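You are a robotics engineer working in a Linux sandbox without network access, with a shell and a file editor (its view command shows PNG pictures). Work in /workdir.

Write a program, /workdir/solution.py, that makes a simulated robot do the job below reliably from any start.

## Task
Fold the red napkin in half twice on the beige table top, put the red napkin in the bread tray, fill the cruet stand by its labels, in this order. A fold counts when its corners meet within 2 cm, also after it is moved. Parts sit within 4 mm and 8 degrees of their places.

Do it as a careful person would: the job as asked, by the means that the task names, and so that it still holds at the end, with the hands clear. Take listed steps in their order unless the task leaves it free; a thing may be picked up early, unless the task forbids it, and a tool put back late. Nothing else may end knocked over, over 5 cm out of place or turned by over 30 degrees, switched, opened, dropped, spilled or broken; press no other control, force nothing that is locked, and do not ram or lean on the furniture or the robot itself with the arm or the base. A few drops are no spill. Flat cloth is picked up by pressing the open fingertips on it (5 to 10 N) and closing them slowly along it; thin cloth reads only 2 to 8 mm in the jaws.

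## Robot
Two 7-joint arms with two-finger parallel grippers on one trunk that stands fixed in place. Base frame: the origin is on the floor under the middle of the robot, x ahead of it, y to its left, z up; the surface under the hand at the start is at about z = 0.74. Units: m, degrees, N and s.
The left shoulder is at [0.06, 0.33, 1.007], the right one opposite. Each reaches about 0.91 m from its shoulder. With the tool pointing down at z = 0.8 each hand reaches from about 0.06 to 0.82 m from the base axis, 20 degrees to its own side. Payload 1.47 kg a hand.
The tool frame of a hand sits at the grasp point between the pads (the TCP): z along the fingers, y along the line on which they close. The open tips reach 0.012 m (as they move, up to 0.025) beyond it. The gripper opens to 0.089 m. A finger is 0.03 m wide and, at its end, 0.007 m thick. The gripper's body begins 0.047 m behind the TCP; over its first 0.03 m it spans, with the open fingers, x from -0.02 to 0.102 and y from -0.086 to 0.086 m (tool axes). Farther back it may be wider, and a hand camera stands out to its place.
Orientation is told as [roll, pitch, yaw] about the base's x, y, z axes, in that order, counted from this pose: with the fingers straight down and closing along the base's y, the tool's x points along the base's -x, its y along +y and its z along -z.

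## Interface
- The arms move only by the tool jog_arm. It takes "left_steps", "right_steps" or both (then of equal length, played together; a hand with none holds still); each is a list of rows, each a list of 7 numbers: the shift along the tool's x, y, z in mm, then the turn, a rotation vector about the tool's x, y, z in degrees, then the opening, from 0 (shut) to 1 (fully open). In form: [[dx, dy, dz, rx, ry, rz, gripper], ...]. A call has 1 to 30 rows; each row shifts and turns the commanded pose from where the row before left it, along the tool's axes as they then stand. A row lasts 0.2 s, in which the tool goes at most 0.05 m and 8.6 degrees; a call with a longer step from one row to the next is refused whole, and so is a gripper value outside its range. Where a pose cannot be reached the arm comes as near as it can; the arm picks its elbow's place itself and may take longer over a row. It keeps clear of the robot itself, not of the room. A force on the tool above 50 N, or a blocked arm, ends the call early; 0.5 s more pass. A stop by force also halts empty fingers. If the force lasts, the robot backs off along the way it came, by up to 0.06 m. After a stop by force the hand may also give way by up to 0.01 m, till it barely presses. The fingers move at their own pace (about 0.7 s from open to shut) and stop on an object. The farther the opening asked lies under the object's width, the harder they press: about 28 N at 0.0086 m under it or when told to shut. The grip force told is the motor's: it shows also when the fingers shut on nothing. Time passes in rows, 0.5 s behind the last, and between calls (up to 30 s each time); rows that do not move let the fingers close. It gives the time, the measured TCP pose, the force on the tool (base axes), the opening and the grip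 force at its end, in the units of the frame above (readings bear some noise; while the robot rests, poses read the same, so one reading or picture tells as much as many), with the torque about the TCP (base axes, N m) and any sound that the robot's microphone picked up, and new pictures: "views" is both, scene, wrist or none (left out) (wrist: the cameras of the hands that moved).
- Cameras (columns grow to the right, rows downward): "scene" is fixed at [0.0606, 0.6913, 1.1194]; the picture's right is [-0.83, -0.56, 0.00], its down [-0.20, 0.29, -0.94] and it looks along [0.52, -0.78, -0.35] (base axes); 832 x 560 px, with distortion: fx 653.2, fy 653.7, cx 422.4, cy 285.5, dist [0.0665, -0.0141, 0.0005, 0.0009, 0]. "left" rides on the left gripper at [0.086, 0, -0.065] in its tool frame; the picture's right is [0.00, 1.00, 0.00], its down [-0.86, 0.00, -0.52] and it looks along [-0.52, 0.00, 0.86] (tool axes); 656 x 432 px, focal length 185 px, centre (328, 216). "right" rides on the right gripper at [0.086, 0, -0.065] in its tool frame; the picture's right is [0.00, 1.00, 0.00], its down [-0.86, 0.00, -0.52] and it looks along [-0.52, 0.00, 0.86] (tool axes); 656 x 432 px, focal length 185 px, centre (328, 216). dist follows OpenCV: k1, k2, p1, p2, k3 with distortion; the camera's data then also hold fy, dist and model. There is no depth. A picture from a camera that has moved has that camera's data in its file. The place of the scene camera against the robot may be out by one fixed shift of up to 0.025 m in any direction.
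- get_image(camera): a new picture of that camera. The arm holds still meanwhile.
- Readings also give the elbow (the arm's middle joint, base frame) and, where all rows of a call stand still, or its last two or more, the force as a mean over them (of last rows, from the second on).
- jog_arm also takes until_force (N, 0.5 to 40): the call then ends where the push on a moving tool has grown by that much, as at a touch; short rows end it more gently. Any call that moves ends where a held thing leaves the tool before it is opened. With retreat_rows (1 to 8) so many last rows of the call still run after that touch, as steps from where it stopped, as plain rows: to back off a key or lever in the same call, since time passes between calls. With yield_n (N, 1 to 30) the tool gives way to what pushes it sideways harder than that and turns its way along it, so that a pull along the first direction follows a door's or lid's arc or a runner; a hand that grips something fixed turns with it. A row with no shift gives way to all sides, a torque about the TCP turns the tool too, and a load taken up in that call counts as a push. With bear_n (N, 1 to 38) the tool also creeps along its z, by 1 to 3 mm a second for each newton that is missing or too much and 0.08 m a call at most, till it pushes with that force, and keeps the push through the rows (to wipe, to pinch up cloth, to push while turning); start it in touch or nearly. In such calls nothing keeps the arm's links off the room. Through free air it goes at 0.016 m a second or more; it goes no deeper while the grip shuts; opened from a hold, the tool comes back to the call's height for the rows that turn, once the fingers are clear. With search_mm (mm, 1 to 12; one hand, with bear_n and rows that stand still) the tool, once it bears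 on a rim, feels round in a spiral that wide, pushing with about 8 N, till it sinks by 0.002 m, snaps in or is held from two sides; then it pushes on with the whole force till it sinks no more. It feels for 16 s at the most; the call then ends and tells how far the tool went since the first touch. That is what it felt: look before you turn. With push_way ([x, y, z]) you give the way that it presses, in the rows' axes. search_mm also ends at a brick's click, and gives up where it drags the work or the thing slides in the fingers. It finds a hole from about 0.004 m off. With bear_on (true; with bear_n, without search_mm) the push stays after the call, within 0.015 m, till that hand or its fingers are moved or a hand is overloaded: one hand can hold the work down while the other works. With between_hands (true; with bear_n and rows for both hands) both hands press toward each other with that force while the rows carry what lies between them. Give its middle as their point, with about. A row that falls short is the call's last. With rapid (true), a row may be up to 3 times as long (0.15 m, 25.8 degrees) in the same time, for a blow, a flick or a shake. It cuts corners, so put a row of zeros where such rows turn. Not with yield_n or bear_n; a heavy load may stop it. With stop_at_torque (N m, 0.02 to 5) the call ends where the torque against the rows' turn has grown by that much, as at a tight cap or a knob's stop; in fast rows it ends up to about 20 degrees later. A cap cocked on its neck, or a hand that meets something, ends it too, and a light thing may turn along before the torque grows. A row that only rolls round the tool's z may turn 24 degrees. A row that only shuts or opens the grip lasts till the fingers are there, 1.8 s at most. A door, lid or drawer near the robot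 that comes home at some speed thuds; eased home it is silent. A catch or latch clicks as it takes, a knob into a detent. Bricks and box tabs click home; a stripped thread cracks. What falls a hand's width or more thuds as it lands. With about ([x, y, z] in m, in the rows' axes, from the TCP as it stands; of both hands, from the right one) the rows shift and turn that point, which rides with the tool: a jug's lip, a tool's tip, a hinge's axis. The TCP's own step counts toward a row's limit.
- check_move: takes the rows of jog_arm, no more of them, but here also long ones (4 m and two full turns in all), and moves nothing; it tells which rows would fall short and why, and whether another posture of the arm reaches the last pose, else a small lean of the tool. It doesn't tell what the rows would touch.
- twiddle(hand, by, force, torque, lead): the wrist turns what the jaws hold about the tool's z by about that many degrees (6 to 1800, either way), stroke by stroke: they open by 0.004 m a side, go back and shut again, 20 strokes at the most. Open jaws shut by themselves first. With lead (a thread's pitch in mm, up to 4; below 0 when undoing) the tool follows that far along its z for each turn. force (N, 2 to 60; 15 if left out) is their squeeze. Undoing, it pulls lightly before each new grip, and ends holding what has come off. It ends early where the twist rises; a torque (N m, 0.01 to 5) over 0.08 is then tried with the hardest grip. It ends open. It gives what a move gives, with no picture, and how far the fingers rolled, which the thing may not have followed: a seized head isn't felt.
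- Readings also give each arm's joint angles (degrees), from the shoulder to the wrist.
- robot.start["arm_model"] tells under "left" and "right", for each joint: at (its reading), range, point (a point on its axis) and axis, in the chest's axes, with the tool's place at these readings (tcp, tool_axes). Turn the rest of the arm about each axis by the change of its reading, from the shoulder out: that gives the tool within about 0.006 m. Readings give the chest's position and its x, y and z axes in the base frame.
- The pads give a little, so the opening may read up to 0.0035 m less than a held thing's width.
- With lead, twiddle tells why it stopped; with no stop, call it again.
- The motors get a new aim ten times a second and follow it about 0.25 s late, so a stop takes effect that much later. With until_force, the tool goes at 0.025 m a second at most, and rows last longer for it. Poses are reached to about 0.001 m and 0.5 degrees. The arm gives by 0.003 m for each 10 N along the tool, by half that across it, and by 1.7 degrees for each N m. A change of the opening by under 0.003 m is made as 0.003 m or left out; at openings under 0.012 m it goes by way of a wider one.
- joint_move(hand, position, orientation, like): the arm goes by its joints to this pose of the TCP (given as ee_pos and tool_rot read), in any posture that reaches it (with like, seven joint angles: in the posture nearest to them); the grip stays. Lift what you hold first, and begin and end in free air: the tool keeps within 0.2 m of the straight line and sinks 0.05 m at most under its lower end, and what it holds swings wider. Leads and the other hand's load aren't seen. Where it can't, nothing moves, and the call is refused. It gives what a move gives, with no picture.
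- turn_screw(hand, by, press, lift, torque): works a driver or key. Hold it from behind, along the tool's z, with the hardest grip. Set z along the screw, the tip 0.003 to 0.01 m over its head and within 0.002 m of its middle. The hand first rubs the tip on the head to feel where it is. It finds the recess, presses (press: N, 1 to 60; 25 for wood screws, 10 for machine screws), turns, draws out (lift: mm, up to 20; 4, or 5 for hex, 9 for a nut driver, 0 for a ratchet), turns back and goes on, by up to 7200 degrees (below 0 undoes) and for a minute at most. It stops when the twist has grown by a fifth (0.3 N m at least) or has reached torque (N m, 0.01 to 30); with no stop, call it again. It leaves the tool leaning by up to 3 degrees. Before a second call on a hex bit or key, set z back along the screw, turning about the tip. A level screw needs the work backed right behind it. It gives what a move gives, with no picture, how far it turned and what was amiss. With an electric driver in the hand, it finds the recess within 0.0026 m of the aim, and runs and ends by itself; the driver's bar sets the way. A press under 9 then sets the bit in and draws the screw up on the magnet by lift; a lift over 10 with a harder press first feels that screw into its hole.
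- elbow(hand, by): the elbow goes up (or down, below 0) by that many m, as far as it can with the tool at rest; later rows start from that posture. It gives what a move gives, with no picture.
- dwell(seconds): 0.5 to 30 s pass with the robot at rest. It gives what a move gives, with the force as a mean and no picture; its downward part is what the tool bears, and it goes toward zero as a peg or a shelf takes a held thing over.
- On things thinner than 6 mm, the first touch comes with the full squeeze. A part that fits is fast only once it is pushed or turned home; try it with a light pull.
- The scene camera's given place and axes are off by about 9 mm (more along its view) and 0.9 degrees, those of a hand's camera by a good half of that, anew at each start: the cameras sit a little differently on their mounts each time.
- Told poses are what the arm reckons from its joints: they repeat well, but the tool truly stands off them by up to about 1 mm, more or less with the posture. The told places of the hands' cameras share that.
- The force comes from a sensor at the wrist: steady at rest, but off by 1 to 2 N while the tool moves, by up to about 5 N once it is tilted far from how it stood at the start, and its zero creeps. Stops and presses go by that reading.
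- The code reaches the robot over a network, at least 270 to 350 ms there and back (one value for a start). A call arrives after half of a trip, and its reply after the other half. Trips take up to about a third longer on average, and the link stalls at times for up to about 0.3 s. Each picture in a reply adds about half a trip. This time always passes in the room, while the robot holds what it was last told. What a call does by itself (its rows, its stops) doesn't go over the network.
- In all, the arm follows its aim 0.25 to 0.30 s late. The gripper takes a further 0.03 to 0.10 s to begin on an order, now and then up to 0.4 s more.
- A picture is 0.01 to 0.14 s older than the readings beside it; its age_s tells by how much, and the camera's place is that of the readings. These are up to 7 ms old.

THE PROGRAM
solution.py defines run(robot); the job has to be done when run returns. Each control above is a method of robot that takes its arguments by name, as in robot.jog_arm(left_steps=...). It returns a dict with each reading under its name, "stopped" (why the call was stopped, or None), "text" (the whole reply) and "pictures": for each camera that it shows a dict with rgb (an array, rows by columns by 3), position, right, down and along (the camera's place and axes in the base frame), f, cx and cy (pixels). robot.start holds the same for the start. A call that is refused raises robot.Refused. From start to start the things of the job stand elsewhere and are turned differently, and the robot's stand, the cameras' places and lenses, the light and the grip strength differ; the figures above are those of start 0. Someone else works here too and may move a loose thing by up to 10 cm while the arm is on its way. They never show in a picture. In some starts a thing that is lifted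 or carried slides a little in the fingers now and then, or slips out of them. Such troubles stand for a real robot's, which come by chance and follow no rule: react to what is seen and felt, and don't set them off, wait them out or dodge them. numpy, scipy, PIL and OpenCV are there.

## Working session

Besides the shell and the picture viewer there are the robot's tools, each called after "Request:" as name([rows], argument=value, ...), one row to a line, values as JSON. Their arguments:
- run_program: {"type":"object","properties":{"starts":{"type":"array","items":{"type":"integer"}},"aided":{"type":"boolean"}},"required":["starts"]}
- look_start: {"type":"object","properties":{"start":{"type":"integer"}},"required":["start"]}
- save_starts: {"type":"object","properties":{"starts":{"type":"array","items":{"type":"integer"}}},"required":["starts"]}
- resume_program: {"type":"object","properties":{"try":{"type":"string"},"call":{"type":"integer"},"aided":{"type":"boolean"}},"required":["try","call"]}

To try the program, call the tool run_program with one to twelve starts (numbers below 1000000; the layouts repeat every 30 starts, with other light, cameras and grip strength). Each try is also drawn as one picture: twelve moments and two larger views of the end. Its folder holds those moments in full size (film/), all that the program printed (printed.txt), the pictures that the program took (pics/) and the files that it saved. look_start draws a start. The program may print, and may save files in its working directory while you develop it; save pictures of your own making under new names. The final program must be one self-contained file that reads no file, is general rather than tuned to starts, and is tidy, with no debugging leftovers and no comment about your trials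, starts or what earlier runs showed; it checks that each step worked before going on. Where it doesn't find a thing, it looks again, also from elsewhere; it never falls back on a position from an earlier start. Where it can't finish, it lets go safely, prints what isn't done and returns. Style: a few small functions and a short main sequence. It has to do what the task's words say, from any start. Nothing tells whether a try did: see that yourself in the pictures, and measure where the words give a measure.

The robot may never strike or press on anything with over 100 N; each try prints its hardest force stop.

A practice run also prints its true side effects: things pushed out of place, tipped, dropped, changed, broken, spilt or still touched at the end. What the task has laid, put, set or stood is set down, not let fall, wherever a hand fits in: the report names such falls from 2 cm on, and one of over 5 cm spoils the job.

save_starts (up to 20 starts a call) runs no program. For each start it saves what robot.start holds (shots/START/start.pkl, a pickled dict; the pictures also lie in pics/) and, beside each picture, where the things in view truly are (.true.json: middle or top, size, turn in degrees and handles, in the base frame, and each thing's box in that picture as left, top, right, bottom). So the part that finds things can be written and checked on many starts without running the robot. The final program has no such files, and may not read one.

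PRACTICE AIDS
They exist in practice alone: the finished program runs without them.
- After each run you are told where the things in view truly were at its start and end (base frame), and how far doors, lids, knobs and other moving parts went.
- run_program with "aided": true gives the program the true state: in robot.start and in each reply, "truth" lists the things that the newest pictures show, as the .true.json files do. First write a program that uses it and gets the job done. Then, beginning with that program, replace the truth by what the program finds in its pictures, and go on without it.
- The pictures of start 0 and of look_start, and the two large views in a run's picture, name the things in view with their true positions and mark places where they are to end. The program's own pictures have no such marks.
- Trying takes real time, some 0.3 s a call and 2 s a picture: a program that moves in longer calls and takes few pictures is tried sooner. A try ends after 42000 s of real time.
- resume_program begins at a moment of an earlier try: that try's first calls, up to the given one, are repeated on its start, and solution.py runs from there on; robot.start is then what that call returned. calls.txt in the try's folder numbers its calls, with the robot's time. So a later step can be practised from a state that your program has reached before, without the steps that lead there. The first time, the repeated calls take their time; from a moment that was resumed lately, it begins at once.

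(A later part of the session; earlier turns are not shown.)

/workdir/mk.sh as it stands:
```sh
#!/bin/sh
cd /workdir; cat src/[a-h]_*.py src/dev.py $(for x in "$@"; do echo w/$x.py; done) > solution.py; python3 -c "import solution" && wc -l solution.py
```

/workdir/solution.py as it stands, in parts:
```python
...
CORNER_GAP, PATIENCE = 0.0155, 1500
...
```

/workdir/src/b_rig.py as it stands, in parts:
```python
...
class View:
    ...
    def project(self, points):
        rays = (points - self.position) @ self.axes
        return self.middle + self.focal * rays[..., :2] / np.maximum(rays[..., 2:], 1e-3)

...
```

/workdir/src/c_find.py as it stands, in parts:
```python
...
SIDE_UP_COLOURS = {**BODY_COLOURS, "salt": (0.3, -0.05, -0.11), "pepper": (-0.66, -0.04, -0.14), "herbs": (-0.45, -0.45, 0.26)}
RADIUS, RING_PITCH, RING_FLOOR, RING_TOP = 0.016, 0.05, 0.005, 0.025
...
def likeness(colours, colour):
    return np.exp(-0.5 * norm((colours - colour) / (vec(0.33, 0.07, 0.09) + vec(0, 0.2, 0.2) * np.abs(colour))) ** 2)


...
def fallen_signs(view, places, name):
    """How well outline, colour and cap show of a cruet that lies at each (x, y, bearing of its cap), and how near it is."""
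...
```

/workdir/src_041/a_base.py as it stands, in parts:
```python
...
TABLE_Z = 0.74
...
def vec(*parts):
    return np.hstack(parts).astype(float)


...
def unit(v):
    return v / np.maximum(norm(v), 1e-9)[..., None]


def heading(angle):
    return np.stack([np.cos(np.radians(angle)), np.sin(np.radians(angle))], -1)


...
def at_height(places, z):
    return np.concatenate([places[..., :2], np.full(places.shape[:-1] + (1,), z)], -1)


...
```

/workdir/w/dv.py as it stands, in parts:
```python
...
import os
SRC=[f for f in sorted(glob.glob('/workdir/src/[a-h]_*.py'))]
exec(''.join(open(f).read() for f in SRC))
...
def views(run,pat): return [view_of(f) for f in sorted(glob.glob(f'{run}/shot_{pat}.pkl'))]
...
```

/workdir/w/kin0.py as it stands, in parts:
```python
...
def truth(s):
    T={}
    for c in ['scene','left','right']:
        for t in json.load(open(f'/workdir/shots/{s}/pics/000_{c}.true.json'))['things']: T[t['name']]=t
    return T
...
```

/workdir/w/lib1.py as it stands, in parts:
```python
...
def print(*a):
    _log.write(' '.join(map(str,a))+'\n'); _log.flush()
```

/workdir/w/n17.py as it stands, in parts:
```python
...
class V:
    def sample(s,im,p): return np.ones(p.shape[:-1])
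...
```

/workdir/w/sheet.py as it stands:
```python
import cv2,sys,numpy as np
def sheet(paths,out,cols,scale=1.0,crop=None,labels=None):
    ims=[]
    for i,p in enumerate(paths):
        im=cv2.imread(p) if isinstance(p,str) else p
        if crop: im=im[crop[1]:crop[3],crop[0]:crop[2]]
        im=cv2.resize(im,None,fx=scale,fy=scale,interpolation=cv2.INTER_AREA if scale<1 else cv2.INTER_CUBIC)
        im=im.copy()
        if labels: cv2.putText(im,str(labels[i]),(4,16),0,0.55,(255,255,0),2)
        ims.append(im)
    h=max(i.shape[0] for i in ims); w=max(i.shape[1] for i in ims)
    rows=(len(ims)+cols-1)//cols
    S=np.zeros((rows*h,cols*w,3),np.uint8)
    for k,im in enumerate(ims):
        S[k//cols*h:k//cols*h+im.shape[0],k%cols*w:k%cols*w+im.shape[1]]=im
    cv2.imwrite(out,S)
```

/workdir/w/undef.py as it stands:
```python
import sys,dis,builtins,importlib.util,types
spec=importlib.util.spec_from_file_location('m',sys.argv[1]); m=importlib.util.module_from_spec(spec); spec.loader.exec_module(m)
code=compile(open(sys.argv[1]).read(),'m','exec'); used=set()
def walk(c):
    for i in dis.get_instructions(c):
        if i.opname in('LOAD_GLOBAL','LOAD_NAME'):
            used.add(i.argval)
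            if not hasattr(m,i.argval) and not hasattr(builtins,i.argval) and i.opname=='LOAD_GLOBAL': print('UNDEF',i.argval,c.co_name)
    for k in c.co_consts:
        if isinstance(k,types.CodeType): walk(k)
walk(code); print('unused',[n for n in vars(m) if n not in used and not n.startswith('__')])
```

```bash
cd /workdir && cat src/c_find.py src/d_napkin.py src/dev.py; cat w/x14.py; cat w/l6.py
```

```text
# ---------------------------------------------------------------- finding rigid things

SHORT, TALL = 0.062, 0.095
CRUETS = {"salt": SHORT, "pepper": SHORT, "oil": TALL, "vinegar": TALL, "herbs": SHORT}
BODY_COLOURS = {"salt": (-0.14, -0.01, -0.03), "pepper": (-0.85, 0, -0.02), "oil": (-0.5, 0.13, 0.54),
                "vinegar": (-0.75, 0.17, 0.04), "herbs": (-0.68, -0.33, 0.24)}
LABEL_COLOURS = {"salt": (0.01, -0.05, -0.12), "pepper": (-0.4, -0.05, -0.14), "oil": (-0.38, 0.1, 0.78),
                 "vinegar": (-0.33, 0.09, -0.07), "herbs": (-0.18, -0.22, 0.02)}
SIDE_UP_COLOURS = {**BODY_COLOURS, "salt": (0.3, -0.05, -0.11), "pepper": (-0.66, -0.04, -0.14), "herbs": (-0.45, -0.45, 0.26)}
RADIUS, RING_PITCH, RING_FLOOR, RING_TOP = 0.016, 0.05, 0.005, 0.025


def edge_score(views, outline):
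    """How well outlines follow edges in the views, from 0 to 1; outline(view) gives their points and tangents."""
    total, seen, most = 0, 0, 0
    for view in views:
        points, tangents = outline(view)
        u, v = np.moveaxis(unit(view.project(points + 0.002 * tangents) - view.project(points)), -1, 0)
        uu, uv, vv = np.moveaxis(view.sample(view.slopes, points), -1, 0)
        along = uu * u * u + 2 * uv * u * v + vv * v * v
        rise = np.maximum(np.sqrt(np.abs(uu + vv - along)) - np.sqrt(np.abs(along)), 0)
        weight = view.sees(points)
        total, seen, most = total + (weight * rise / (rise + 0.08)).sum(-1), seen + weight.sum(-1), points.shape[-2]
    return total / np.maximum(seen, 0.8 * most * min(len(views), 2))


def refine(score, guess, steps):
    """Climb from a guess to the nearest top of score; returns the place and its score."""
    offsets = grid(*[(0, -1, 1, -2, 2)] * len(guess)) * steps
    for scale in (0.5, 0.25, 0.1):
        values = score(guess + scale * offsets)
        guess = guess + scale * offsets[values.argmax()]
    return guess, values.max()


def search(score, middle, reach, steps):
    """The best place within reach of middle, and its score."""
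    places = middle + grid(*[np.arange(-r, r + s / 2, s) for r, s in zip(reach, steps)])
    values = np.concatenate([score(places[i:i + 3000]) for i in range(0, len(places), 3000)])
    return max((refine(score, place, steps) for place in places[np.argsort(-values)[:4]]), key=lambda hit: hit[1])


def placed(places, points, directions=False):
    """Points (or directions) of a thing's own frame, for the thing standing at each (x, y, turn)."""
    turned_points = points @ turned(np.outer(places[:, 2], UP)).mT
    return turned_points if directions else turned_points + np.c_[places[:, :2], np.full(len(places), TABLE_Z)][:, None]


def segments(ends, count):
    """Points and tangents along straight lines."""
    ends = np.array(ends, float)
    points = np.linspace(ends[:, 0], ends[:, 1], count, axis=1)
    return points.reshape(-1, 3), unit(ends[:, 1] - ends[:, 0]).repeat(count, 0)


def circle(centre, radius, count):
    out = np.c_[heading(np.arange(count) * 360 / count), np.zeros(count)]
    return centre + radius * out, np.cross(UP, out)


def find_shape(views, parts, middle, reach, steps):
    """Where a thing with these outline parts stands, as (x, y, turn), and how well it fits there."""
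    points, tangents = (np.concatenate(column) for column in zip(*parts))

    def score(places):
        outline = placed(places, points), placed(places, tangents, directions=True)
        return edge_score(views, lambda view: outline)

    return search(score, middle, reach, vec(steps))


def find_table(view):
    """The table's middle, from its near and left edges and the light top within them, and how well it fits there."""
    points, tangents = segments([[(-0.378, 0.34, 0), (-0.378, -0.03, 0)], [(0.1, 0.359, 0), (-0.37, 0.359, 0)]], 25)
    within = np.concatenate([points + depth * np.cross(UP, tangents) for depth in (0.008, 0.02)])
    dark = np.clip(-2 * view.balance(vec(0.66, 0.05)).colours[..., 0] - 0.4, 0, 1) * view.clear

    def score(places):
        middles = at_height(places, TABLE_Z)[:, None]
        return edge_score([view], lambda _: (middles + points, tangents)) - 2 * view.sample(dark, middles + within).mean(1)

    return search(score, vec(0.63, 0.02), (0.14, 0.14), vec(0.003, 0.003))


def find_tray(views, middle, reach):
    sides = [[turned(turn * UP) @ (0.115, y, 0.035) for y in (-0.09, 0.09)] for turn in range(0, 360, 90)]
    return find_shape(views, [segments(sides, 8)], middle, reach, (0.005, 0.005, 3))


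def tray_box(tray):
    return box(vec(tray[:2], TABLE_Z), (0.1, 0.1, 0.018), (0, 0, tray[2]), 0.018)


def slots(stand, x=0.0, z=RING_FLOOR):
    """The five places along the stand, from left to right."""
    return placed(stand[None], np.array([(x, RING_PITCH * (2 - i), z) for i in range(5)]))[0]


def find_stand(views, middle, reach):
    """The stand's middle ring and its turn, from the rims of the rings and the frames of the labels."""
    parts = []
    for y in RING_PITCH * np.arange(-2, 3):
        parts.append(circle(vec(0, y, RING_TOP), 0.0185, 8))
        parts.append(segments([[(x, y - 0.014, 0.004), (x, y + 0.014, 0.004)] for x in (-0.0265, -0.0405)], 2))
        parts.append(segments([[(-0.03, y + s, 0.004), (-0.037, y + s, 0.004)] for s in (-0.022, 0.022)], 2))
    return find_shape(views, parts, middle, reach, (0.003, 0.003, 1.5))


def read_labels(views, stand):
    """Which ring belongs to each cruet, from the colours of the labels."""
    points = slots(stand, -0.0335, 0.004)[:, None] + np.outer(np.linspace(-0.017, 0.017, 9), vec(heading(stand[2] + 90), 0))
    seen = np.concatenate([view.sees(points) for view in views], 1)
    colours = np.concatenate([view.sample(view.colours, points) for view in views], 1)
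    misfit = [(likeness(colours, colour) * seen).sum(1) / np.maximum(seen.sum(1), 1) for colour in LABEL_COLOURS.values()]
    return dict(zip(LABEL_COLOURS, linear_sum_assignment(misfit, maximize=True)[1]))


def likeness(colours, colour):
    return np.exp(-0.5 * norm((colours - colour) / (vec(0.33, 0.07, 0.09) + vec(0, 0.2, 0.2) * np.abs(colour))) ** 2)


def cap_outline(feet, height, wider=0.0):
    """Points and tangents round the caps of cruets that stand with their feet at these points."""
    points, tangents = circle((height - 0.0045) * UP, (0.0135 if height == SHORT else 0.0085) + wider, 12)
    return feet[:, None] + points, tangents


def cap_contrast(view, feet, height, margin):
    """How much cooler in colour than its surroundings the place of each cap is, from -1 to 1."""
    inner, outer = (view.sample(view.warmth, cap_outline(feet, height, wider)[0]) for wider in (-margin, margin))
    return np.tanh((outer - inner) / 0.12).mean(1)


def cap_fit(view, feet, height):
    """How well a cap seen from close by fits at each place."""
    rim, beside = (edge_score([view], lambda _: cap_outline(feet, height, wider)) for wider in (0, 0.003))
    return cap_contrast(view, feet, height, 0.0015) + rim - 0.5 * beside


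def cruet_signs(views, feet, name):
    """How well the cap, the sides and the colour of a cruet show at each place; near views count most."""
    values, weights, height = [], [], CRUETS[name]
    for view in views:
        towards = unit(view.position - feet - 0.04 * UP) * (1, 1, 0)
        levels, across = np.outer(vec(0.28, 0.43, 0.58) * height, UP), 0.0155 * np.cross(UP, unit(towards))
        front = (feet + 0.014 * unit(towards))[:, None] + levels
        sides = np.concatenate([(feet + side * across)[:, None] + levels for side in (-1, 1)], 1)
        values.append([cap_contrast(view, feet, height, 0.003), edge_score([view], lambda _: (sides, UP)),
                       likeness(view.sample(view.colours, front), BODY_COLOURS[name]).mean(1)])
        slant = view.sees(front).all(1) * np.clip(4 * norm(towards) - 0.5, 0, 1)
        weights.append(np.minimum(0.33 / norm(view.position - feet), 1) ** 2
                       * [view.sees(cap_outline(feet, height, 0.003)[0]).all(1), slant, slant])
    return (np.array(values) * weights).sum(0) / np.maximum(np.sum(weights, 0), 1)


def fallen_signs(view, places, name):
    """How well outline, colour and cap show of a cruet that lies at each (x, y, bearing of its cap), and how near it is."""
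    length, cap = CRUETS[name], 0.0125 if CRUETS[name] == SHORT else 0.0085
    middle, axis = at_height(places, TABLE_Z + RADIUS)[:, None], at_height(heading(places[:, 2]), 0)[:, None]
    across = unit(np.cross(axis, view.position - middle))
    crown = np.cross(across, axis) * np.sign((axis * (view.position - middle)).sum(2, keepdims=True))

    def points(shares, offsets):
        share, offset = grid(shares, offsets).T[..., None]
        return middle + (share - 0.5) * length * axis + offset * across

    sides = np.concatenate([points((0.08, 0.22, 0.36, 0.5), (-0.0155, 0.0155)), points((0.83, 0.93), (-cap, cap))], 1)
    ends = np.concatenate([points([0], (-0.008, 0, 0.008)) + 0.013 * crown, points([1], (-0.004, 0.004)) - 0.8 * cap * crown], 1)
    body, lid, around = (view.sample(view.colours, points(*where)) for where in (
        ((0.06, 0.28, 0.5, 0.72), (-0.008, 0.008)), ([0.93], vec(-0.7, 0, 0.7) * cap), ((0.3, 0.93), (-0.021, 0.021))))
    ground, own = np.clip(np.median(around, 1), (-0.3, -0.1, -0.05), (0.3, 0.1, 0.05))[:, None], np.median(body, 1)[:, None]
    metal = np.tanh((ground - lid)[..., 1:].sum(2) / 0.1).mean(1) * np.tanh(norm(lid - own) / 0.3).mean(1)
    shape = (1.4 * edge_score([view], lambda _: (sides, axis)) + 0.7 * edge_score([view], lambda _: (ends, across))
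             + 0.6 * metal - 0.3 * np.tanh(norm(body - own) / 0.3).mean(1))
    return (shape * likeness(body - ground, SIDE_UP_COLOURS[name]).mean(1),
            view.sees(sides).all(1) * np.minimum(0.33 / norm(view.position - middle[:, 0]), 1) ** 4)


def find_fallen(views, name, middle, reach):
    """Where a cruet lies on its side, as (x, y, bearing of its cap), and how well it fits there."""
    def score(places):
        values, weights = np.moveaxis([fallen_signs(view, places, name) for view in views], 1, 0)
        return (values * weights).sum(0) / np.maximum(weights.sum(0), 0.8)

    return search(score, middle, reach, vec(0.006, 0.006, 20))


def find_cruets(views, table, stand, rings, tray):
    """The feet of the cruets that stand on the table or, partly hidden, in the stand; and where the fallen ones lie."""
    feet = at_height(table + grid(np.arange(-0.37, 0.22, 0.004), np.arange(-0.35, 0.355, 0.004)), TABLE_Z)
    free = (norm(feet[:, None] - slots(stand)).min(1) > 0.032) & (distance_to(feet + 0.018 * UP, [tray_box(tray)]) > 0.004)
    feet = np.concatenate([feet[free], slots(stand)])
    scores, found, fallen = {}, {}, {}
    for name in CRUETS:
        cap, sides, colour = cruet_signs(views, feet, name)
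        scores[name] = (1.3 * cap + 0.55 * sides + 0.4 * colour) * np.minimum(colour + 0.6, 1)
        scores[name][rings[name] - 5] += 0.21
    while scores:
        name = max(scores, key=lambda name: scores[name].max())
        score = scores.pop(name)
        log('  cruet', name, feet[score.argmax()], round(score.max(), 2))
        if score.max() < 1.15:
            place, fit = find_fallen(views, name, vec(table - (0.115, 0), 0), (0.255, 0.33, 170))
            log('  fallen', name, place, round(fit, 2), err(name, place))
            if fit > np.interp(score.max(), (0.75, 1.15), (0.6, 0.95)):
                fallen[name] = place
        if name not in fallen and score.max() > 0.75:
            found[name] = feet[score.argmax()]
            scores = {other: score * (norm(feet - found[name]) > 0.028) for other, score in scores.items()}
    return found, fallen


# ---------------------------------------------------------------- seeing the napkin

SIDE = 0.32


def spread_place(table):
    """Where the napkin is spread: on the table's near left quarter, and nearer its edge if the table is far off."""
    return table + (np.interp(table[0], (0.66, 0.71), (-0.175, -0.198)), 0.17)


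def redness(view):
    return view.tones @ np.float32([1, -2, 1])


def cloth_box(views, table):
    """A list with the box round the napkin, if it is in sight."""
    if not (napkin := Napkin(views, table + (-0.15, 0.05))):
        return []
    centre, size, turn = cv2.minAreaRect(np.float32(napkin.outline))
    return [box(vec(centre, TABLE_Z), vec(size, 0.12) / 2, turn * UP)]


class Napkin:
    """The napkin's outline where all views agree on it, anticlockwise with a point every 2 mm; false if not in sight."""

    def __init__(self, views, middle, z=TABLE_Z + 0.002):
        cells = grid(*[np.arange(-0.3, 0.3, 0.001)] * 2) + middle
        points = np.c_[cells, np.full(len(cells), z)]
        seen = np.array([view.sees(points) for view in views])
        red = np.array([view.sample(redness(view), points) for view in views]) > 0.25
        mask = ((red | ~seen).all(0) & seen.any(0)).reshape(600, 600).astype(np.uint8)
        mask = cv2.morphologyEx(mask, cv2.MORPH_OPEN, np.ones((3, 3)))
        contours = cv2.findContours(mask, cv2.RETR_EXTERNAL, cv2.CHAIN_APPROX_NONE)[0]
        contour = max(contours, key=cv2.contourArea, default=np.zeros((1, 1, 2), np.int32))
        self.area = cv2.contourArea(contour) * 1e-6 / SIDE ** 2
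        line = gaussian_filter1d(cells[0] + 0.001 * contour[:, 0, ::-1], 1.5, axis=0, mode="wrap")
        run = np.r_[0, np.cumsum(norm(np.diff(line, axis=0)))]
        self.outline = np.stack([np.interp(np.arange(0, run[-1], 0.002), run, part) for part in line.T], 1)

    def __bool__(self):
        return self.area > 0.08

    def quartered(self):
        return 0.17 < self.area < 0.34

    def at(self, index):
        return self.outline[index % len(self.outline)]

    def angles(self, span):
        """The inner angle at every point of the outline, measured over span points each way."""
        ahead, back = (np.roll(self.outline, shift, 0) - self.outline for shift in (-span, span))
        return (bearing(back) - bearing(ahead)) % 360

    def tips(self):
        angles = self.angles(12)
        return np.flatnonzero((angles == minimum_filter1d(angles, 31, mode="wrap")) & (angles < 135))

    def straight_run(self, tip, way):
        """For how many points the outline runs nearly straight on from a tip."""
        points = self.at(tip + way * np.arange(166)) - self.at(tip)
        bulge = np.tril(np.abs(left_of(unit(points)) @ points.T)).max(1)
        return int(np.argmax(np.r_[bulge > 0.004 + 0.03 * norm(points), True])) - 1

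    def corner(self, way, among=True):
        """The outermost corner in a direction, where the two edges that lead to it cross."""
        index = np.where(among, self.outline @ way, -np.inf).argmax()
        lines = [(self.at(index + side * np.arange(4, 11)).mean(0), self.at(index + side * np.arange(11, 18)).mean(0))
                 for side in (-1, 1)]
        normals = np.array([left_of(unit(b - a)) for a, b in lines])
        crossing = np.linalg.lstsq(normals, [n @ a for n, (a, b) in zip(normals, lines)])[0]
        return crossing if norm(crossing - self.at(index)) < 0.008 else self.at(index)

    def square_corner(self, way, among=True):
        """The apex of the right angle that fits best round the outermost tip in a direction, and its distance from the cloth."""
        near = self.at(np.where(among, self.outline @ way, -np.inf).argmax() + np.arange(-22, 23))
        axes = heading(bearing(way) + np.arange(-12, 13, 2)[:, None] + (-45, 45))
        depths = near @ axes.mT
        best = (depths.max(1, keepdims=True) - depths).min(2).mean(1).argmin()
        apex = depths[best].max(0) @ axes[best]
        return apex, norm(near - apex).min()

    def diagonals(self):
        """The directions of the four corners, anticlockwise from the near right one."""
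        return heading(wrap(cv2.minAreaRect(np.float32(1000 * self.outline))[2], 0, 90) + vec(-135, -45, 45, 135))

    def corners(self):
        return np.array([self.corner(way) for way in self.diagonals()])

    def square(self):
        """Where the four corners belong, and how much of each is crumpled or tucked away."""
        return map(np.array, zip(*map(self.square_corner, self.diagonals())))

    def crossings(self, point, way):
        """Where a line through the napkin crosses its outline."""
        off, along = np.abs((self.outline - point) @ left_of(way)), (self.outline - self.outline.mean(0)) @ way
        ends = self.outline[[np.where(side * along > 0, off, 1).argmin() for side in (-1, 1)]]
        return point + np.outer((ends - point) @ way, way)

    def flaws(self):
        """How much the right, far, left and near edges lack at their corners, in length, and in their neighbours' length."""
        apexes, missing = self.square()
        lengths = side_lengths(apexes)
        return (np.maximum(missing, np.roll(missing, -1)) + np.maximum(0.316 - lengths, 0)
                + np.maximum(0.311 - np.minimum(np.roll(lengths, 1), np.roll(lengths, -1)), 0))


def side_lengths(corners):
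    return norm(np.roll(corners, -1, 0) - corners)


def overhang(view, point, way):
    """By how much the cloth on the table reaches beyond a point in this direction, within 2 cm."""
    offsets = grid(np.linspace(-0.015, 0.015, 7), np.linspace(-0.02, 0.02, 81))
    red = view.sample(redness(view), at_height(point + offsets @ [left_of(way), way], TABLE_Z + 0.002)) > 0.25
    return np.median(np.where(red, offsets[:, 1], -0.02).reshape(7, -1).max(1))


def top_edge(view, corner, along, inward, z, deepest):
    """How far inside a corner the top layer's edge runs, going by the innermost sharp line that ends no broad shadow."""
    insets, run = np.arange(-0.006, 0.058, 0.0004), np.arange(0, 0.03, 0.0006)
    offsets = insets[:, None] + np.linspace(-0.2, 0.2, 11)[:, None, None] * run
    points = corner + (0.016 + run[:, None]) * along + offsets[..., None] * inward
    shade = view.sample(np.log(view.rgb[..., 0] + 20), at_height(points, z)).mean(-1)
    sharp = np.abs(gaussian_filter1d(shade, 1.6) - gaussian_filter1d(shade, 3.2)).max(0)
    lines = np.flatnonzero((sharp == maximum_filter1d(sharp, 11)) & (sharp > 0.01) & (insets < deepest))
    return max((insets[i] for i in lines if insets[i] < 0.017 or shade[:, i + 5:i + 15].mean() - shade[:, 17:i - 10].mean() < 0.3),
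               default=0)


def open_corner(view, napkin, ways, z, slant, deepest):
    """The corners that show where the napkin's open sides, facing these ways, meet; the top layer's comes last.

    Those that stand out are sought at this slant to the sides, and the top layer's edges up to this deep inside them.
    """
    tips = napkin.outline[(napkin.outline @ (ways + slant * ways[::-1]).T).argmax(0)]
    outer = (tips @ ways.T).max(0) @ ways
    top = outer - sum(top_edge(view, outer, -along, -out, z, deepest) * out for out, along in (ways, ways[::-1]))
    return np.vstack([tips, top])


def lookouts(rig, middle):
    return {hand: arm.in_reach(vec(middle + (0, 0.1 * arm.sign), 1.03, 90 * arm.sign, 0, 0)) for hand, arm in rig.arms.items()}


def gather(rig, middle):
    """Bring both hands, from wherever they are, over the napkin's place."""
    rig.travel_both(lookouts(rig, middle))


def look_at_napkin(rig, middle):
    """See the napkin from above with both hands; arms that are held up or whose elbows have wandered are set square again."""
    stopped = rig.move({hand: dict(to=pose, opening=OPEN) for hand, pose in lookouts(rig, middle).items()})
    if stopped or max(abs(rig.joints(hand)[2]) for hand in HANDS) > 35:
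        log('  ELBOW', stopped, *(rig.joints(hand).round() for hand in HANDS))
        rig.move({hand: dict(z=max(rig.pose(hand)[2], 0.95), opening=OPEN) for hand in HANDS})
        gather(rig, middle)
    return Napkin([rig.look(hand) for hand in HANDS], middle)


# ================================================================ DEV
import os, re, pickle, time, traceback
np.set_printoptions(precision=3, suppress=True, linewidth=170)
START = int(re.findall(r'start(\d+)', os.getcwd())[-1]) if 'start' in os.getcwd() else -1
TRUTH = {}
_log = open('log.txt', 'a') if START >= 0 else None
_t0 = time.time()
def log(*a):
    if _log: _log.write(' '.join(map(str, a)) + '\n'); _log.flush()
class Spy:
    def __init__(s, robot):
        s.r = robot; s.start = robot.start; s.Refused = robot.Refused; s.n = 0; s.calls = 0; s.last = robot.start; s.tag = ''; s.take(robot.start); s.rig = None
    def take(s, o):
        tr = o.get('truth')
        if tr:
            for t in (tr['things'] if isinstance(tr, dict) else tr): TRUTH[t['name']] = t
        if 'left_ee_pos' in o: s.last = o
    def __getattr__(s, name):
        def f(**kw):
            s.calls += 1
            try: o = getattr(s.r, name)(**kw)
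            except s.Refused as e:
                log('REFUSED', name, str(e)[:200]); raise
            s.take(o)
            if o.get('stopped'): log(f'  #{s.calls} t{o.get("time")} STOP', o['stopped'][:90], *([(o[h + '_ee_pos'], o[h + '_wrist_force'], o[h + '_joint angles']) for h in HANDS] if 'limit' in o['stopped'] or 'blocked' in o['stopped'] else []))
            if name != 'get_image':
                m = re.findall(r'(?:sound|heard|thud|click)[^\n]*', o.get('text', ''))
                if m: log(f'  #{s.calls} SOUND', m)
            for h, p in (o.get('pictures') or {}).items():
                pickle.dump(dict(pic=p, truth=dict(TRUTH), last={k: v for k, v in s.last.items() if k not in ('pictures', 'arm_model')},
                                 shift=s.rig.mounts.get(h) if s.rig else None), open(f'shot_{s.calls:03d}_{h}_{s.tag}.pkl', 'wb'))
            return o
        return f
def say(rig, hand, tag=''):
    o = rig.reading
    log(f"#{rig.robot.calls} t{o['time']} wall{time.time()-_t0:.0f} {tag} {hand}", rig.pose(hand), 'q', rig.joints(hand).round(), 'F', o[hand + '_wrist_force'], 'w', o[hand + '_grip_width'])
def devrig(robot):
    spy = Spy(robot); rig = Rig(spy); spy.rig = rig; return rig
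def nap(tag=''):
    n = TRUTH.get('red napkin')
    if n:
        c = np.array(n['own_corners']); d = np.sort([norm(a - b) for a, b in itertools.combinations(c, 2)])
        log('  NAP', tag, n['own_corners'], 'top', n['top_z'], 'mm', (1000 * d).round().astype(int))
def peek(rig, tag, *cams):
    rig.robot.tag = tag
    for c in cams: rig.picture(c)
    for h in HANDS: say(rig, h, tag)
    if cams: nap(tag)
ROUNDS = 20
TRY = int(re.findall(r'runs/(\d+)', os.getcwd())[-1]) if 'runs' in os.getcwd() else 0
NM = dict(salt='salt cellar', pepper='pepper pot', oil='oil cruet', vinegar='vinegar cruet', herbs='herb shaker')
def err(n, p):
    t = TRUTH.get(NM.get(n, 'cruet stand'))
    return f"err {((vec(p)[:2] - t['centre'][:2]) * 1000).round(1)} tilt {t['tilt']} z {t['foot_top_z']}" if t else ''
def compare(sc):
    if TRUTH: log('  cmp', ' '.join(f"{n}:{1000 * norm(sc.cruets[n][:2] - TRUTH[NM[n]]['centre'][:2]):.0f}" if n in sc.cruets else n + ':MISSING' for n in NM if NM[n] in TRUTH), [n for n in NM if TRUTH.get(NM[n], {}).get('tilt', 0) > 10])
VAR = {}; WALL = 1e9; LAB = [0, 1, 2, 3]; WAYS = [np.eye(2)]; CNT = dict(r=0)
_look = look_at_napkin
def look_at_napkin(rig, middle):
    tag = str(CNT['r']); CNT['r'] += 1
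    rig.robot.tag = 'look' + tag; n = _look(rig, middle)
    log('ROUND', tag, 'call', rig.robot.calls, 'area', round(n.area, 3), *((side_lengths(n.corners()), list(n.square())[1]) if n else ()), 't', rig.reading['time'], 'wall', round(time.time() - _t0)); nap()
    if time.time() - _t0 > WALL and not .46 < n.area < .54 and not .21 < n.area < .3: raise Failed('wall cap')
    return n
_fc = free_corners
def free_corners(rig, place, way):
    r = _fc(rig, place, way)
    if 'red napkin' in TRUTH and abs(way[1]) > .7:
        c = np.array(TRUTH['red napkin']['own_corners']); o = np.argsort(c[:, 2]); T, B = (sorted(p, key=lambda i: c[i, 0]) for p in (o[2:], o[:2]))
        LAB[:] = [T[1], B[1], B[0], T[0]]; log('LAB', list(map(int, LAB)))
    return r
def state(tag, ways=None, *more):
    if 'red napkin' not in TRUTH: return
    if ways is not None: WAYS[0] = ways
    c = np.array(TRUTH['red napkin']['own_corners'])[LAB]
    M = np.block([[WAYS[0].T, np.zeros((2, 1))], [0, 0, 1]]) * 1000; n = TRUTH['red napkin']
    log('ST', tag, round(1000 * norm(c[:, None] - c).max()), repr((c @ M).round().tolist()), 'top', round(1000 * n['top_z'] - 740), 'Q', repr((np.array(n['corners']) @ M).round().tolist()), *more)
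_Rig=Rig
class Rig(_Rig):
    def __init__(s,robot): super().__init__(robot); robot.rig=s
_run=run; _pm=hem_gap
def hem_gap(rig,hem): state('f1',np.array([heading(wrap(bearing(hem)+90,0,180)),hem])); return _pm(rig,hem)
def run(robot):
    global WALL
    WALL=6600; spy=Spy(robot)
    try: _run(spy)
    except Exception: log(traceback.format_exc())
    state('end'); log('FINISH t',spy.last['time'],'wall',round(time.time()-_t0))
_slack=slack
def slack(rig): return 15 if time.time()-_t0>5200 else _slack(rig)
__name__='x'; exec(open('/workdir/w/l1.py').read())
def compare(s): pass
def err(*a): return ''
B=[]
def log(*a):
    if a[0]=='  cruet': B[:]=[a[3]]
    if a[0]=='  fallen': print('   ',a[1],'upright',B[0],'fallen',a[3])
for r,name,fs in CASES:
    t=load(fs[0])['truth'][NM[name]]
    if t['centre'][2]<.5: continue
    vs=[view_of(f) for f in fs][:6]; sc=Scene(vs,vs[0].T); print(r,name,t['centre'],sc.fallen,sc.table)
```

```bash
cd /workdir && cat > mkfinal.py <<'EOF'
"""Build the final solution.py from src/, without the development statements."""
import ast, glob, re, sys
text = ''.join(open(f).read() for f in sorted(glob.glob('src/[a-h]_*.py')))
DEV = {'log', 'peek', 'nap', 'state', 'compare'}
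def is_dev(n):
    if isinstance(n, ast.Expr) and isinstance(n.value, ast.Call) and isinstance(n.value.func, ast.Name): return n.value.func.id in DEV
    if isinstance(n, ast.Assign): return ast.unparse(n.targets[0]) in ('rig.robot.tag', 'WAYS[0]')
    return False
lines = text.split('\n'); drop = set()
tree = ast.parse(text)
stm = [n for n in ast.walk(tree) if isinstance(n, ast.stmt)]
for n in stm:
    if is_dev(n):
        assert n.lineno == n.end_lineno
        assert all(is_dev(m) for m in stm if m.lineno == n.lineno), lines[n.lineno - 1]
        drop.add(n.lineno - 1)
out = '\n'.join(l for i, l in enumerate(lines) if i not in drop)
out = re.sub(r'\n{4,}', '\n\n\n', out).rstrip('\n') + '\n'
for k, v in (a.split('=') for a in sys.argv[1:]):
    out, c = re.subn(r'CORNER_GAP, PATIENCE = ([\d.]+), \d+', r'CORNER_GAP, PATIENCE = \1, ' + v, out); assert c == 1
ast.parse(out)
open('solution.py', 'w').write(out)
print(len(out.split('\n')), 'lines; longest', max(map(len, out.split('\n'))))
EOF
python3 mkfinal.py && python3 w/undef.py solution.py; grep -nE "TRUTH|log\(|peek|\btag\b|WAYS" solution.py; cp solution.py final_a.py
```

```text
1786 lines; longest 158
unused ['run']
203:        self.tones = cv2.GaussianBlur(np.log(self.rgb + 20), (0, 0), 0.6)
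259:        return np.log(map_coordinates(bright, [where[..., 1], where[..., 0]], order=1) + 10)
746:    shade = view.sample(np.log(view.rgb[..., 0] + 20), at_height(points, z)).mean(-1)
```

```bash
cd /workdir && printf 'def run(robot):\n    raise RuntimeError("time check only")\n' > solution.py
```

```text
(no output)
```

Request:
run_program(starts=[984], aided=true)

```text
start 984: the program crashed; ended at 0 s after 0 calls; force stops 0; side effects: none; picture: runs/043_start984/film.png
truly, at the start (base frame, m): red napkin middle [0.553, 0.084, 0.76], its own corners [[0.467, 0.176, 0.746], [0.53, 0.098, 0.741], [0.651, 0.014, 0.741], [0.54, 0.163, 0.75]], 21% lying open; beige table top top [0.71, -0.05, 0.74], turned -90.0 degrees; set basket top [0.478, -0.256, 0.744], turned -92.0 degrees; salt cellar middle [0.672, -0.12, 0.771], turned -113.0 degrees; pepper pot middle [0.672, -0.031, 0.771], turned -156.0 degrees; oil cruet middle [0.684, -0.339, 0.787], turned -132.0 degrees; vinegar cruet middle [0.671, -0.246, 0.787], turned -100.0 degrees; herb shaker middle [0.732, 0.172, 0.771], turned 10.0 degrees; bread tray middle [0.478, -0.256, 0.757], turned -92.0 degrees
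truly, at the end (base frame, m): red napkin middle [0.553, 0.084, 0.76], its own corners [[0.467, 0.176, 0.746], [0.53, 0.098, 0.741], [0.651, 0.014, 0.741], [0.54, 0.163, 0.75]], 21% lying open; beige table top top [0.71, -0.05, 0.74], turned -90.0 degrees; set basket top [0.478, -0.256, 0.744], turned -92.0 degrees; salt cellar middle [0.672, -0.12, 0.771], turned -113.0 degrees; pepper pot middle [0.672, -0.031, 0.771], turned -156.0 degrees; oil cruet middle [0.684, -0.339, 0.787], turned -132.0 degrees; vinegar cruet middle [0.671, -0.246, 0.787], turned -100.0 degrees; herb shaker middle [0.732, 0.172, 0.771], turned 10.0 degrees; bread tray middle [0.478, -0.256, 0.757], turned -92.0 degrees
Traceback (most recent call last):
  File "solution.py", line 2, in run
    raise RuntimeError("time check only")
RuntimeError: time check only
```

```bash
cd /workdir && cp final_a.py solution.py; cat w/l1.py; cat w/dv.py; ls runs/042_start967 | grep survey; grep -nE "cruet|fallen|SCENE|cmp" runs/042_start967/log.txt | head -40
```

```text
exec(open('/workdir/w/dv.py').read())
CASES=[]
for r,name in (('040_start911','herbs'),('040_start919','salt'),('040_start900','pepper'),('040_start905','salt'),('032_start695','herbs'),('030_start633','salt')):
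    fs=[f for f in sorted(glob.glob(f'runs/{r}/shot_*survey*.pkl')) if load(f)['truth'].get(NM[name],{}).get('tilt',0)>60]
    if not fs: print(r,'none'); continue
    tags=sorted({f.split('_')[-1] for f in fs},key=lambda t:int(t[6:-4]))
    for tag in {tags[0],tags[-1]}: CASES.append((r,name,[f for f in fs if f.endswith(tag)]))
if __name__=='__main__':
  ims=[]; done=set()
  for r,name,fs in CASES:
    t=load(fs[-1])['truth'][NM[name]]; print(r,len(fs),t)
    if r in done: continue
    done.add(r)
    vs=sorted((view_of(f) for f in fs[:6]),key=lambda v:norm(v.position-t['centre']))[:4]
    for v in vs:
        p=v.project(vec(t['centre'])); im=cv2.getRectSubPix(v.rgb[...,::-1].astype(np.uint8),(100,70),tuple(map(float,p))); ims.append(cv2.resize(im,None,fx=3,fy=3,interpolation=cv2.INTER_CUBIC))
  sheet(ims,'w/a.jpg',4)
import sys,glob,pickle,re,time;sys.path.insert(0,'/workdir/w')
import os
SRC=[f for f in sorted(glob.glob('/workdir/src/[a-h]_*.py'))]
exec(''.join(open(f).read() for f in SRC))
from sheet import sheet
np.set_printoptions(precision=3,suppress=True,linewidth=200)
NM=dict(salt='salt cellar',pepper='pepper pot',oil='oil cruet',vinegar='vinegar cruet',herbs='herb shaker')
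C0=np.array([.086,0,-.065]); _a=np.radians(31.1); A0=np.array([[0,1,0],[-np.cos(_a),0,-np.sin(_a)],[-np.sin(_a),0,np.cos(_a)]]).T
def load(f): return pickle.load(open(f,'rb'))
def runs(pat): return sorted(glob.glob('/workdir/runs/'+pat),key=lambda r:[int(x) for x in re.findall(r'\d+',r)])
def frame(pic):
    v=View(pic); tool=v.axes@A0.T; return v.position-tool@C0,tool
def shift_of(run,h):
    f=f'{run}/mount_{h}.npy'
    if not os.path.exists(f):
        pics=[d['pic'] for d in map(load,sorted(glob.glob(f'{run}/shot_*_{h}_*.pkl'))[:12]) if d['last'][h+'_grip_width']>.088][:6]
        np.save(f,calibrate(pics,*frame(pics[-1])))
    return np.load(f)
def view_of(f):
    d=load(f); h=f.split('/')[-1].split('_')[2]; tcp,tool=frame(d['pic']); w=d['last'][h+'_grip_width']
    v=View(d['pic'],d['shift'] if d.get('shift') is not None and np.size(d['shift'])==6 and np.any(d['shift']) else shift_of(os.path.dirname(f),h)).hide_fingers(tcp,tool,w); v.truth=d['truth']; v.T=vec(v.truth['beige table top']['top'][:2]); 'survey' in f and v.balance(v.T); v.last=d['last']; v.hand=h; v.tcp=tcp; v.tool=tool; v.name=f.split('start')[-1].replace('/shot','')[:-4]; return v
def views(run,pat): return [view_of(f) for f in sorted(glob.glob(f'{run}/shot_{pat}.pkl'))]
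def plane(v,o,u,w,nu,nw):
    """image with rows along w, cols along u"""
    P=o+np.arange(nw)[:,None,None]*vec(w)+np.arange(nu)[None,:,None]*vec(u); return v.sample(v.rgb,P)[...,::-1].clip(0,255).astype(np.uint8).copy()
def log(*a):
    if os.environ.get('V'): print(*a)
shot_008_left_survey5.pkl
shot_009_right_survey5.pkl
shot_011_left_survey5.pkl
shot_012_right_survey5.pkl
shot_014_left_survey5.pkl
shot_015_right_survey5.pkl
shot_034_left_survey30.pkl
shot_035_right_survey30.pkl
shot_037_left_survey30.pkl
shot_038_right_survey30.pkl
shot_040_left_survey30.pkl
shot_041_right_survey30.pkl
shot_043_left_survey30.pkl
shot_044_right_survey30.pkl
shot_046_left_survey30.pkl
shot_047_right_survey30.pkl
2:  cruet herbs [0.745 0.194 0.74 ] 1.73
3:  cruet pepper [ 0.621 -0.13   0.74 ] 1.72
4:  cruet oil [ 0.713 -0.266  0.74 ] 1.58
5:  cruet salt [ 0.617 -0.018  0.74 ] 1.58
6:  cruet vinegar [ 0.773 -0.222  0.74 ] 1.27
7:SCENE [ 0.72  -0.021  0.25 ] 0.67 [ 0.449 -0.253  4.5  ] 0.71 [0, 1, 2, 3, 4]
8:  cmp salt:2 pepper:2 oil:1 vinegar:2 herbs:2 []
20:  cruet pepper [ 0.621 -0.13   0.74 ] 1.75
21:  cruet herbs [0.745 0.194 0.74 ] 1.72
22:  cruet salt [ 0.617 -0.018  0.74 ] 1.57
23:  cruet vinegar [ 0.773 -0.222  0.74 ] 1.27
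24:  cruet oil [ 0.629 -0.23   0.74 ] 0.51
25:  fallen oil [ 0.622 -0.236 70.   ] 0.6 err [-0.8 -1.9] tilt 90 z [0.736, 0.776]
26:SCENE [ 0.72  -0.021  0.1  ] 0.67 [ 0.449 -0.253  4.5  ] 0.72 [0, 1, 2, 3, 4]
27:  cmp salt:2 pepper:2 oil:MISSING vinegar:2 herbs:2 ['oil']
28:  cruet herbs [0.745 0.194 0.74 ] 1.73
29:  cruet pepper [ 0.621 -0.13   0.74 ] 1.73
30:  cruet salt [ 0.617 -0.018  0.74 ] 1.57
31:  cruet vinegar [ 0.773 -0.222  0.74 ] 1.25
32:  cruet oil [ 0.609 -0.238  0.74 ] 0.42
33:  fallen oil [ 0.622 -0.236 68.   ] 0.58 err [-0.8 -1.9] tilt 90 z [0.736, 0.776]
34:SCENE [ 0.719 -0.021  0.25 ] 0.66 [ 0.447 -0.253  4.8  ] 0.71 [0, 1, 2, 3, 4]
35:  cmp salt:2 pepper:2 oil:MISSING vinegar:2 herbs:2 ['oil']
```

```bash
cd /workdir && cat > w/l7.py <<'EOF'
exec(open('/workdir/w/dv.py').read())
vs=views('runs/042_start967','*survey30'); t=vs[0].truth['oil cruet']; print(t)
place=vec(.622,-.236,69); ims=[]
for v in vs:
    axis=at_height(heading(place[2:]),0); mid=at_height(place[None],TABLE_Z+RADIUS); ac=unit(np.cross(axis,v.position-mid))
    P=np.array([mid[0]+(s-.5)*.095*axis[0]+o*ac[0] for s in (.06,.28,.5,.72) for o in (-.008,.008)])
    A=np.array([mid[0]+(s-.5)*.095*axis[0]+o*ac[0] for s in (.3,.93) for o in (-.021,.021)])
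    g=np.clip(np.median(v.sample(v.colours,A),0),(-.3,-.1,-.05),(.3,.1,.05)); b=v.sample(v.colours,P)-g
    val,w=fallen_signs(v,place[None],'oil'); print(v.name,np.median(b,0),likeness(b,SIDE_UP_COLOURS['oil']).round(2),val,w)
    p=v.project(mid[0]); ims.append(cv2.resize(cv2.getRectSubPix(v.rgb[...,::-1].astype(np.uint8),(100,70),tuple(map(float,p))),None,fx=3,fy=3,interpolation=cv2.INTER_CUBIC))
sheet(ims,'w/a.jpg',4)
EOF
python3 w/l7.py; grep -n "fallen\|oil" runs/042_start967/log.txt | tail -8; grep -n "fallen" runs/042_*/log.txt | cut -c1-140
```

```text
{'name': 'oil cruet', 'centre': [0.623, -0.234, 0.756], 'size': [0.032, 0.032, 0.095], 'yaw': 160.0, 'tilt': 90, 'foot_top_z': [0.736, 0.776]}
967_034_left_survey30 [-0.107  0.081  0.531] [0.81 0.26 0.69 0.28 0.93 0.57 0.   0.  ] [0.5] [0.092]
967_035_right_survey30 [-0.071  0.045  0.282] [0.   0.   0.   0.   0.5  0.16 0.55 0.78] [0.089] [0.]
967_037_left_survey30 [-0.335  0.089  0.57 ] [0.93 0.56 0.87 0.56 0.86 0.74 0.2  0.1 ] [0.714] [0.203]
967_038_right_survey30 [-0.233  0.101  0.76 ] [0.48 0.3  0.32 0.21 0.24 0.26 0.42 0.69] [0.59] [1.]
967_040_left_survey30 [-0.21   0.095  0.581] [0.53 0.4  0.51 0.44 0.52 0.42 0.95 0.68] [0.711] [0.448]
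967_041_right_survey30 [-0.151  0.1    0.689] [0.15 0.5  0.26 0.33 0.17 0.51 0.42 0.69] [0.522] [1.]
967_043_left_survey30 [-0.265  0.1    0.571] [0.79 0.38 0.83 0.41 0.76 0.13 0.62 0.49] [0.699] [0.27]
967_044_right_survey30 [-0.21   0.101  0.757] [0.47 0.44 0.33 0.26 0.25 0.35 0.38 0.67] [0.533] [0.883]
967_046_left_survey30 [-0.204  0.076  0.531] [0.95 0.31 0.95 0.24 0.91 0.34 0.12 0.01] [0.564] [0.085]
967_047_right_survey30 [ 0.     0.001 -0.   ] [0.   0.   0.   0.   0.   0.   0.57 0.  ] [0.038] [0.]
17:#30 t57.1 wall64 oil-done right [   0.622   -0.227    0.929 -109.94   -17.292  -47.022] q [ 39.  59. -32.  48. -14. 108. 123.] F [-0.3, 0.3, 0.3] w 0.0888
18:  NAP oil-done [[0.394, 0.142, 0.741], [0.496, 0.097, 0.741], [0.602, 0.099, 0.741], [0.483, 0.119, 0.775]] top 0.814 mm [ 43  98 106 111 125 212]
24:  cruet oil [ 0.629 -0.23   0.74 ] 0.51
25:  fallen oil [ 0.622 -0.236 70.   ] 0.6 err [-0.8 -1.9] tilt 90 z [0.736, 0.776]
27:  cmp salt:2 pepper:2 oil:MISSING vinegar:2 herbs:2 ['oil']
32:  cruet oil [ 0.609 -0.238  0.74 ] 0.42
33:  fallen oil [ 0.622 -0.236 68.   ] 0.58 err [-0.8 -1.9] tilt 90 z [0.736, 0.776]
35:  cmp salt:2 pepper:2 oil:MISSING vinegar:2 herbs:2 ['oil']
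runs/042_start961/log.txt:26:  fallen pepper [   0.605   -0.193 -135.   ] 1.31 err [0.7 0.8] tilt 90 z [0.734, 0.778]
runs/042_start965/log.txt:25:  fallen salt [  0.687   0.149 173.   ] 1.11 err [2.9 0.7] tilt 90 z [0.736, 0.776]
runs/042_start967/log.txt:25:  fallen oil [ 0.622 -0.236 70.   ] 0.6 err [-0.8 -1.9] tilt 90 z [0.736, 0.776]
runs/042_start967/log.txt:33:  fallen oil [ 0.622 -0.236 68.   ] 0.58 err [-0.8 -1.9] tilt 90 z [0.736, 0.776]
runs/042_start971/log.txt:7:  fallen salt [  0.64    0.059 -92.   ] 0.67 err [-26.8 415.5] tilt 0 z [0.74, 0.802]
runs/042_start971/log.txt:26:  fallen pepper [  0.569  -0.085 145.   ] 1.26 err [ 2.1 -2.2] tilt 90 z [0.734, 0.778]
runs/042_start973/log.txt:7:  fallen herbs [  0.524   0.279 -97.   ] 0.19 err [-7.5  0.5] tilt 0 z [0.74, 0.802]
runs/042_start973/log.txt:25:  fallen herbs [  0.524   0.281 -97.   ] 0.19 err [-7.5  2. ] tilt 0 z [0.74, 0.802]
runs/042_start973/log.txt:27:  fallen vinegar [ 0.41  -0.017 27.   ] 1.0 err [-6.9 -1.9] tilt 90 z [0.736, 0.776]
runs/042_start973/log.txt:48:  fallen herbs [  0.524   0.282 -95.   ] 0.19 err [-6.9  2.6] tilt 0 z [0.74, 0.802]
```

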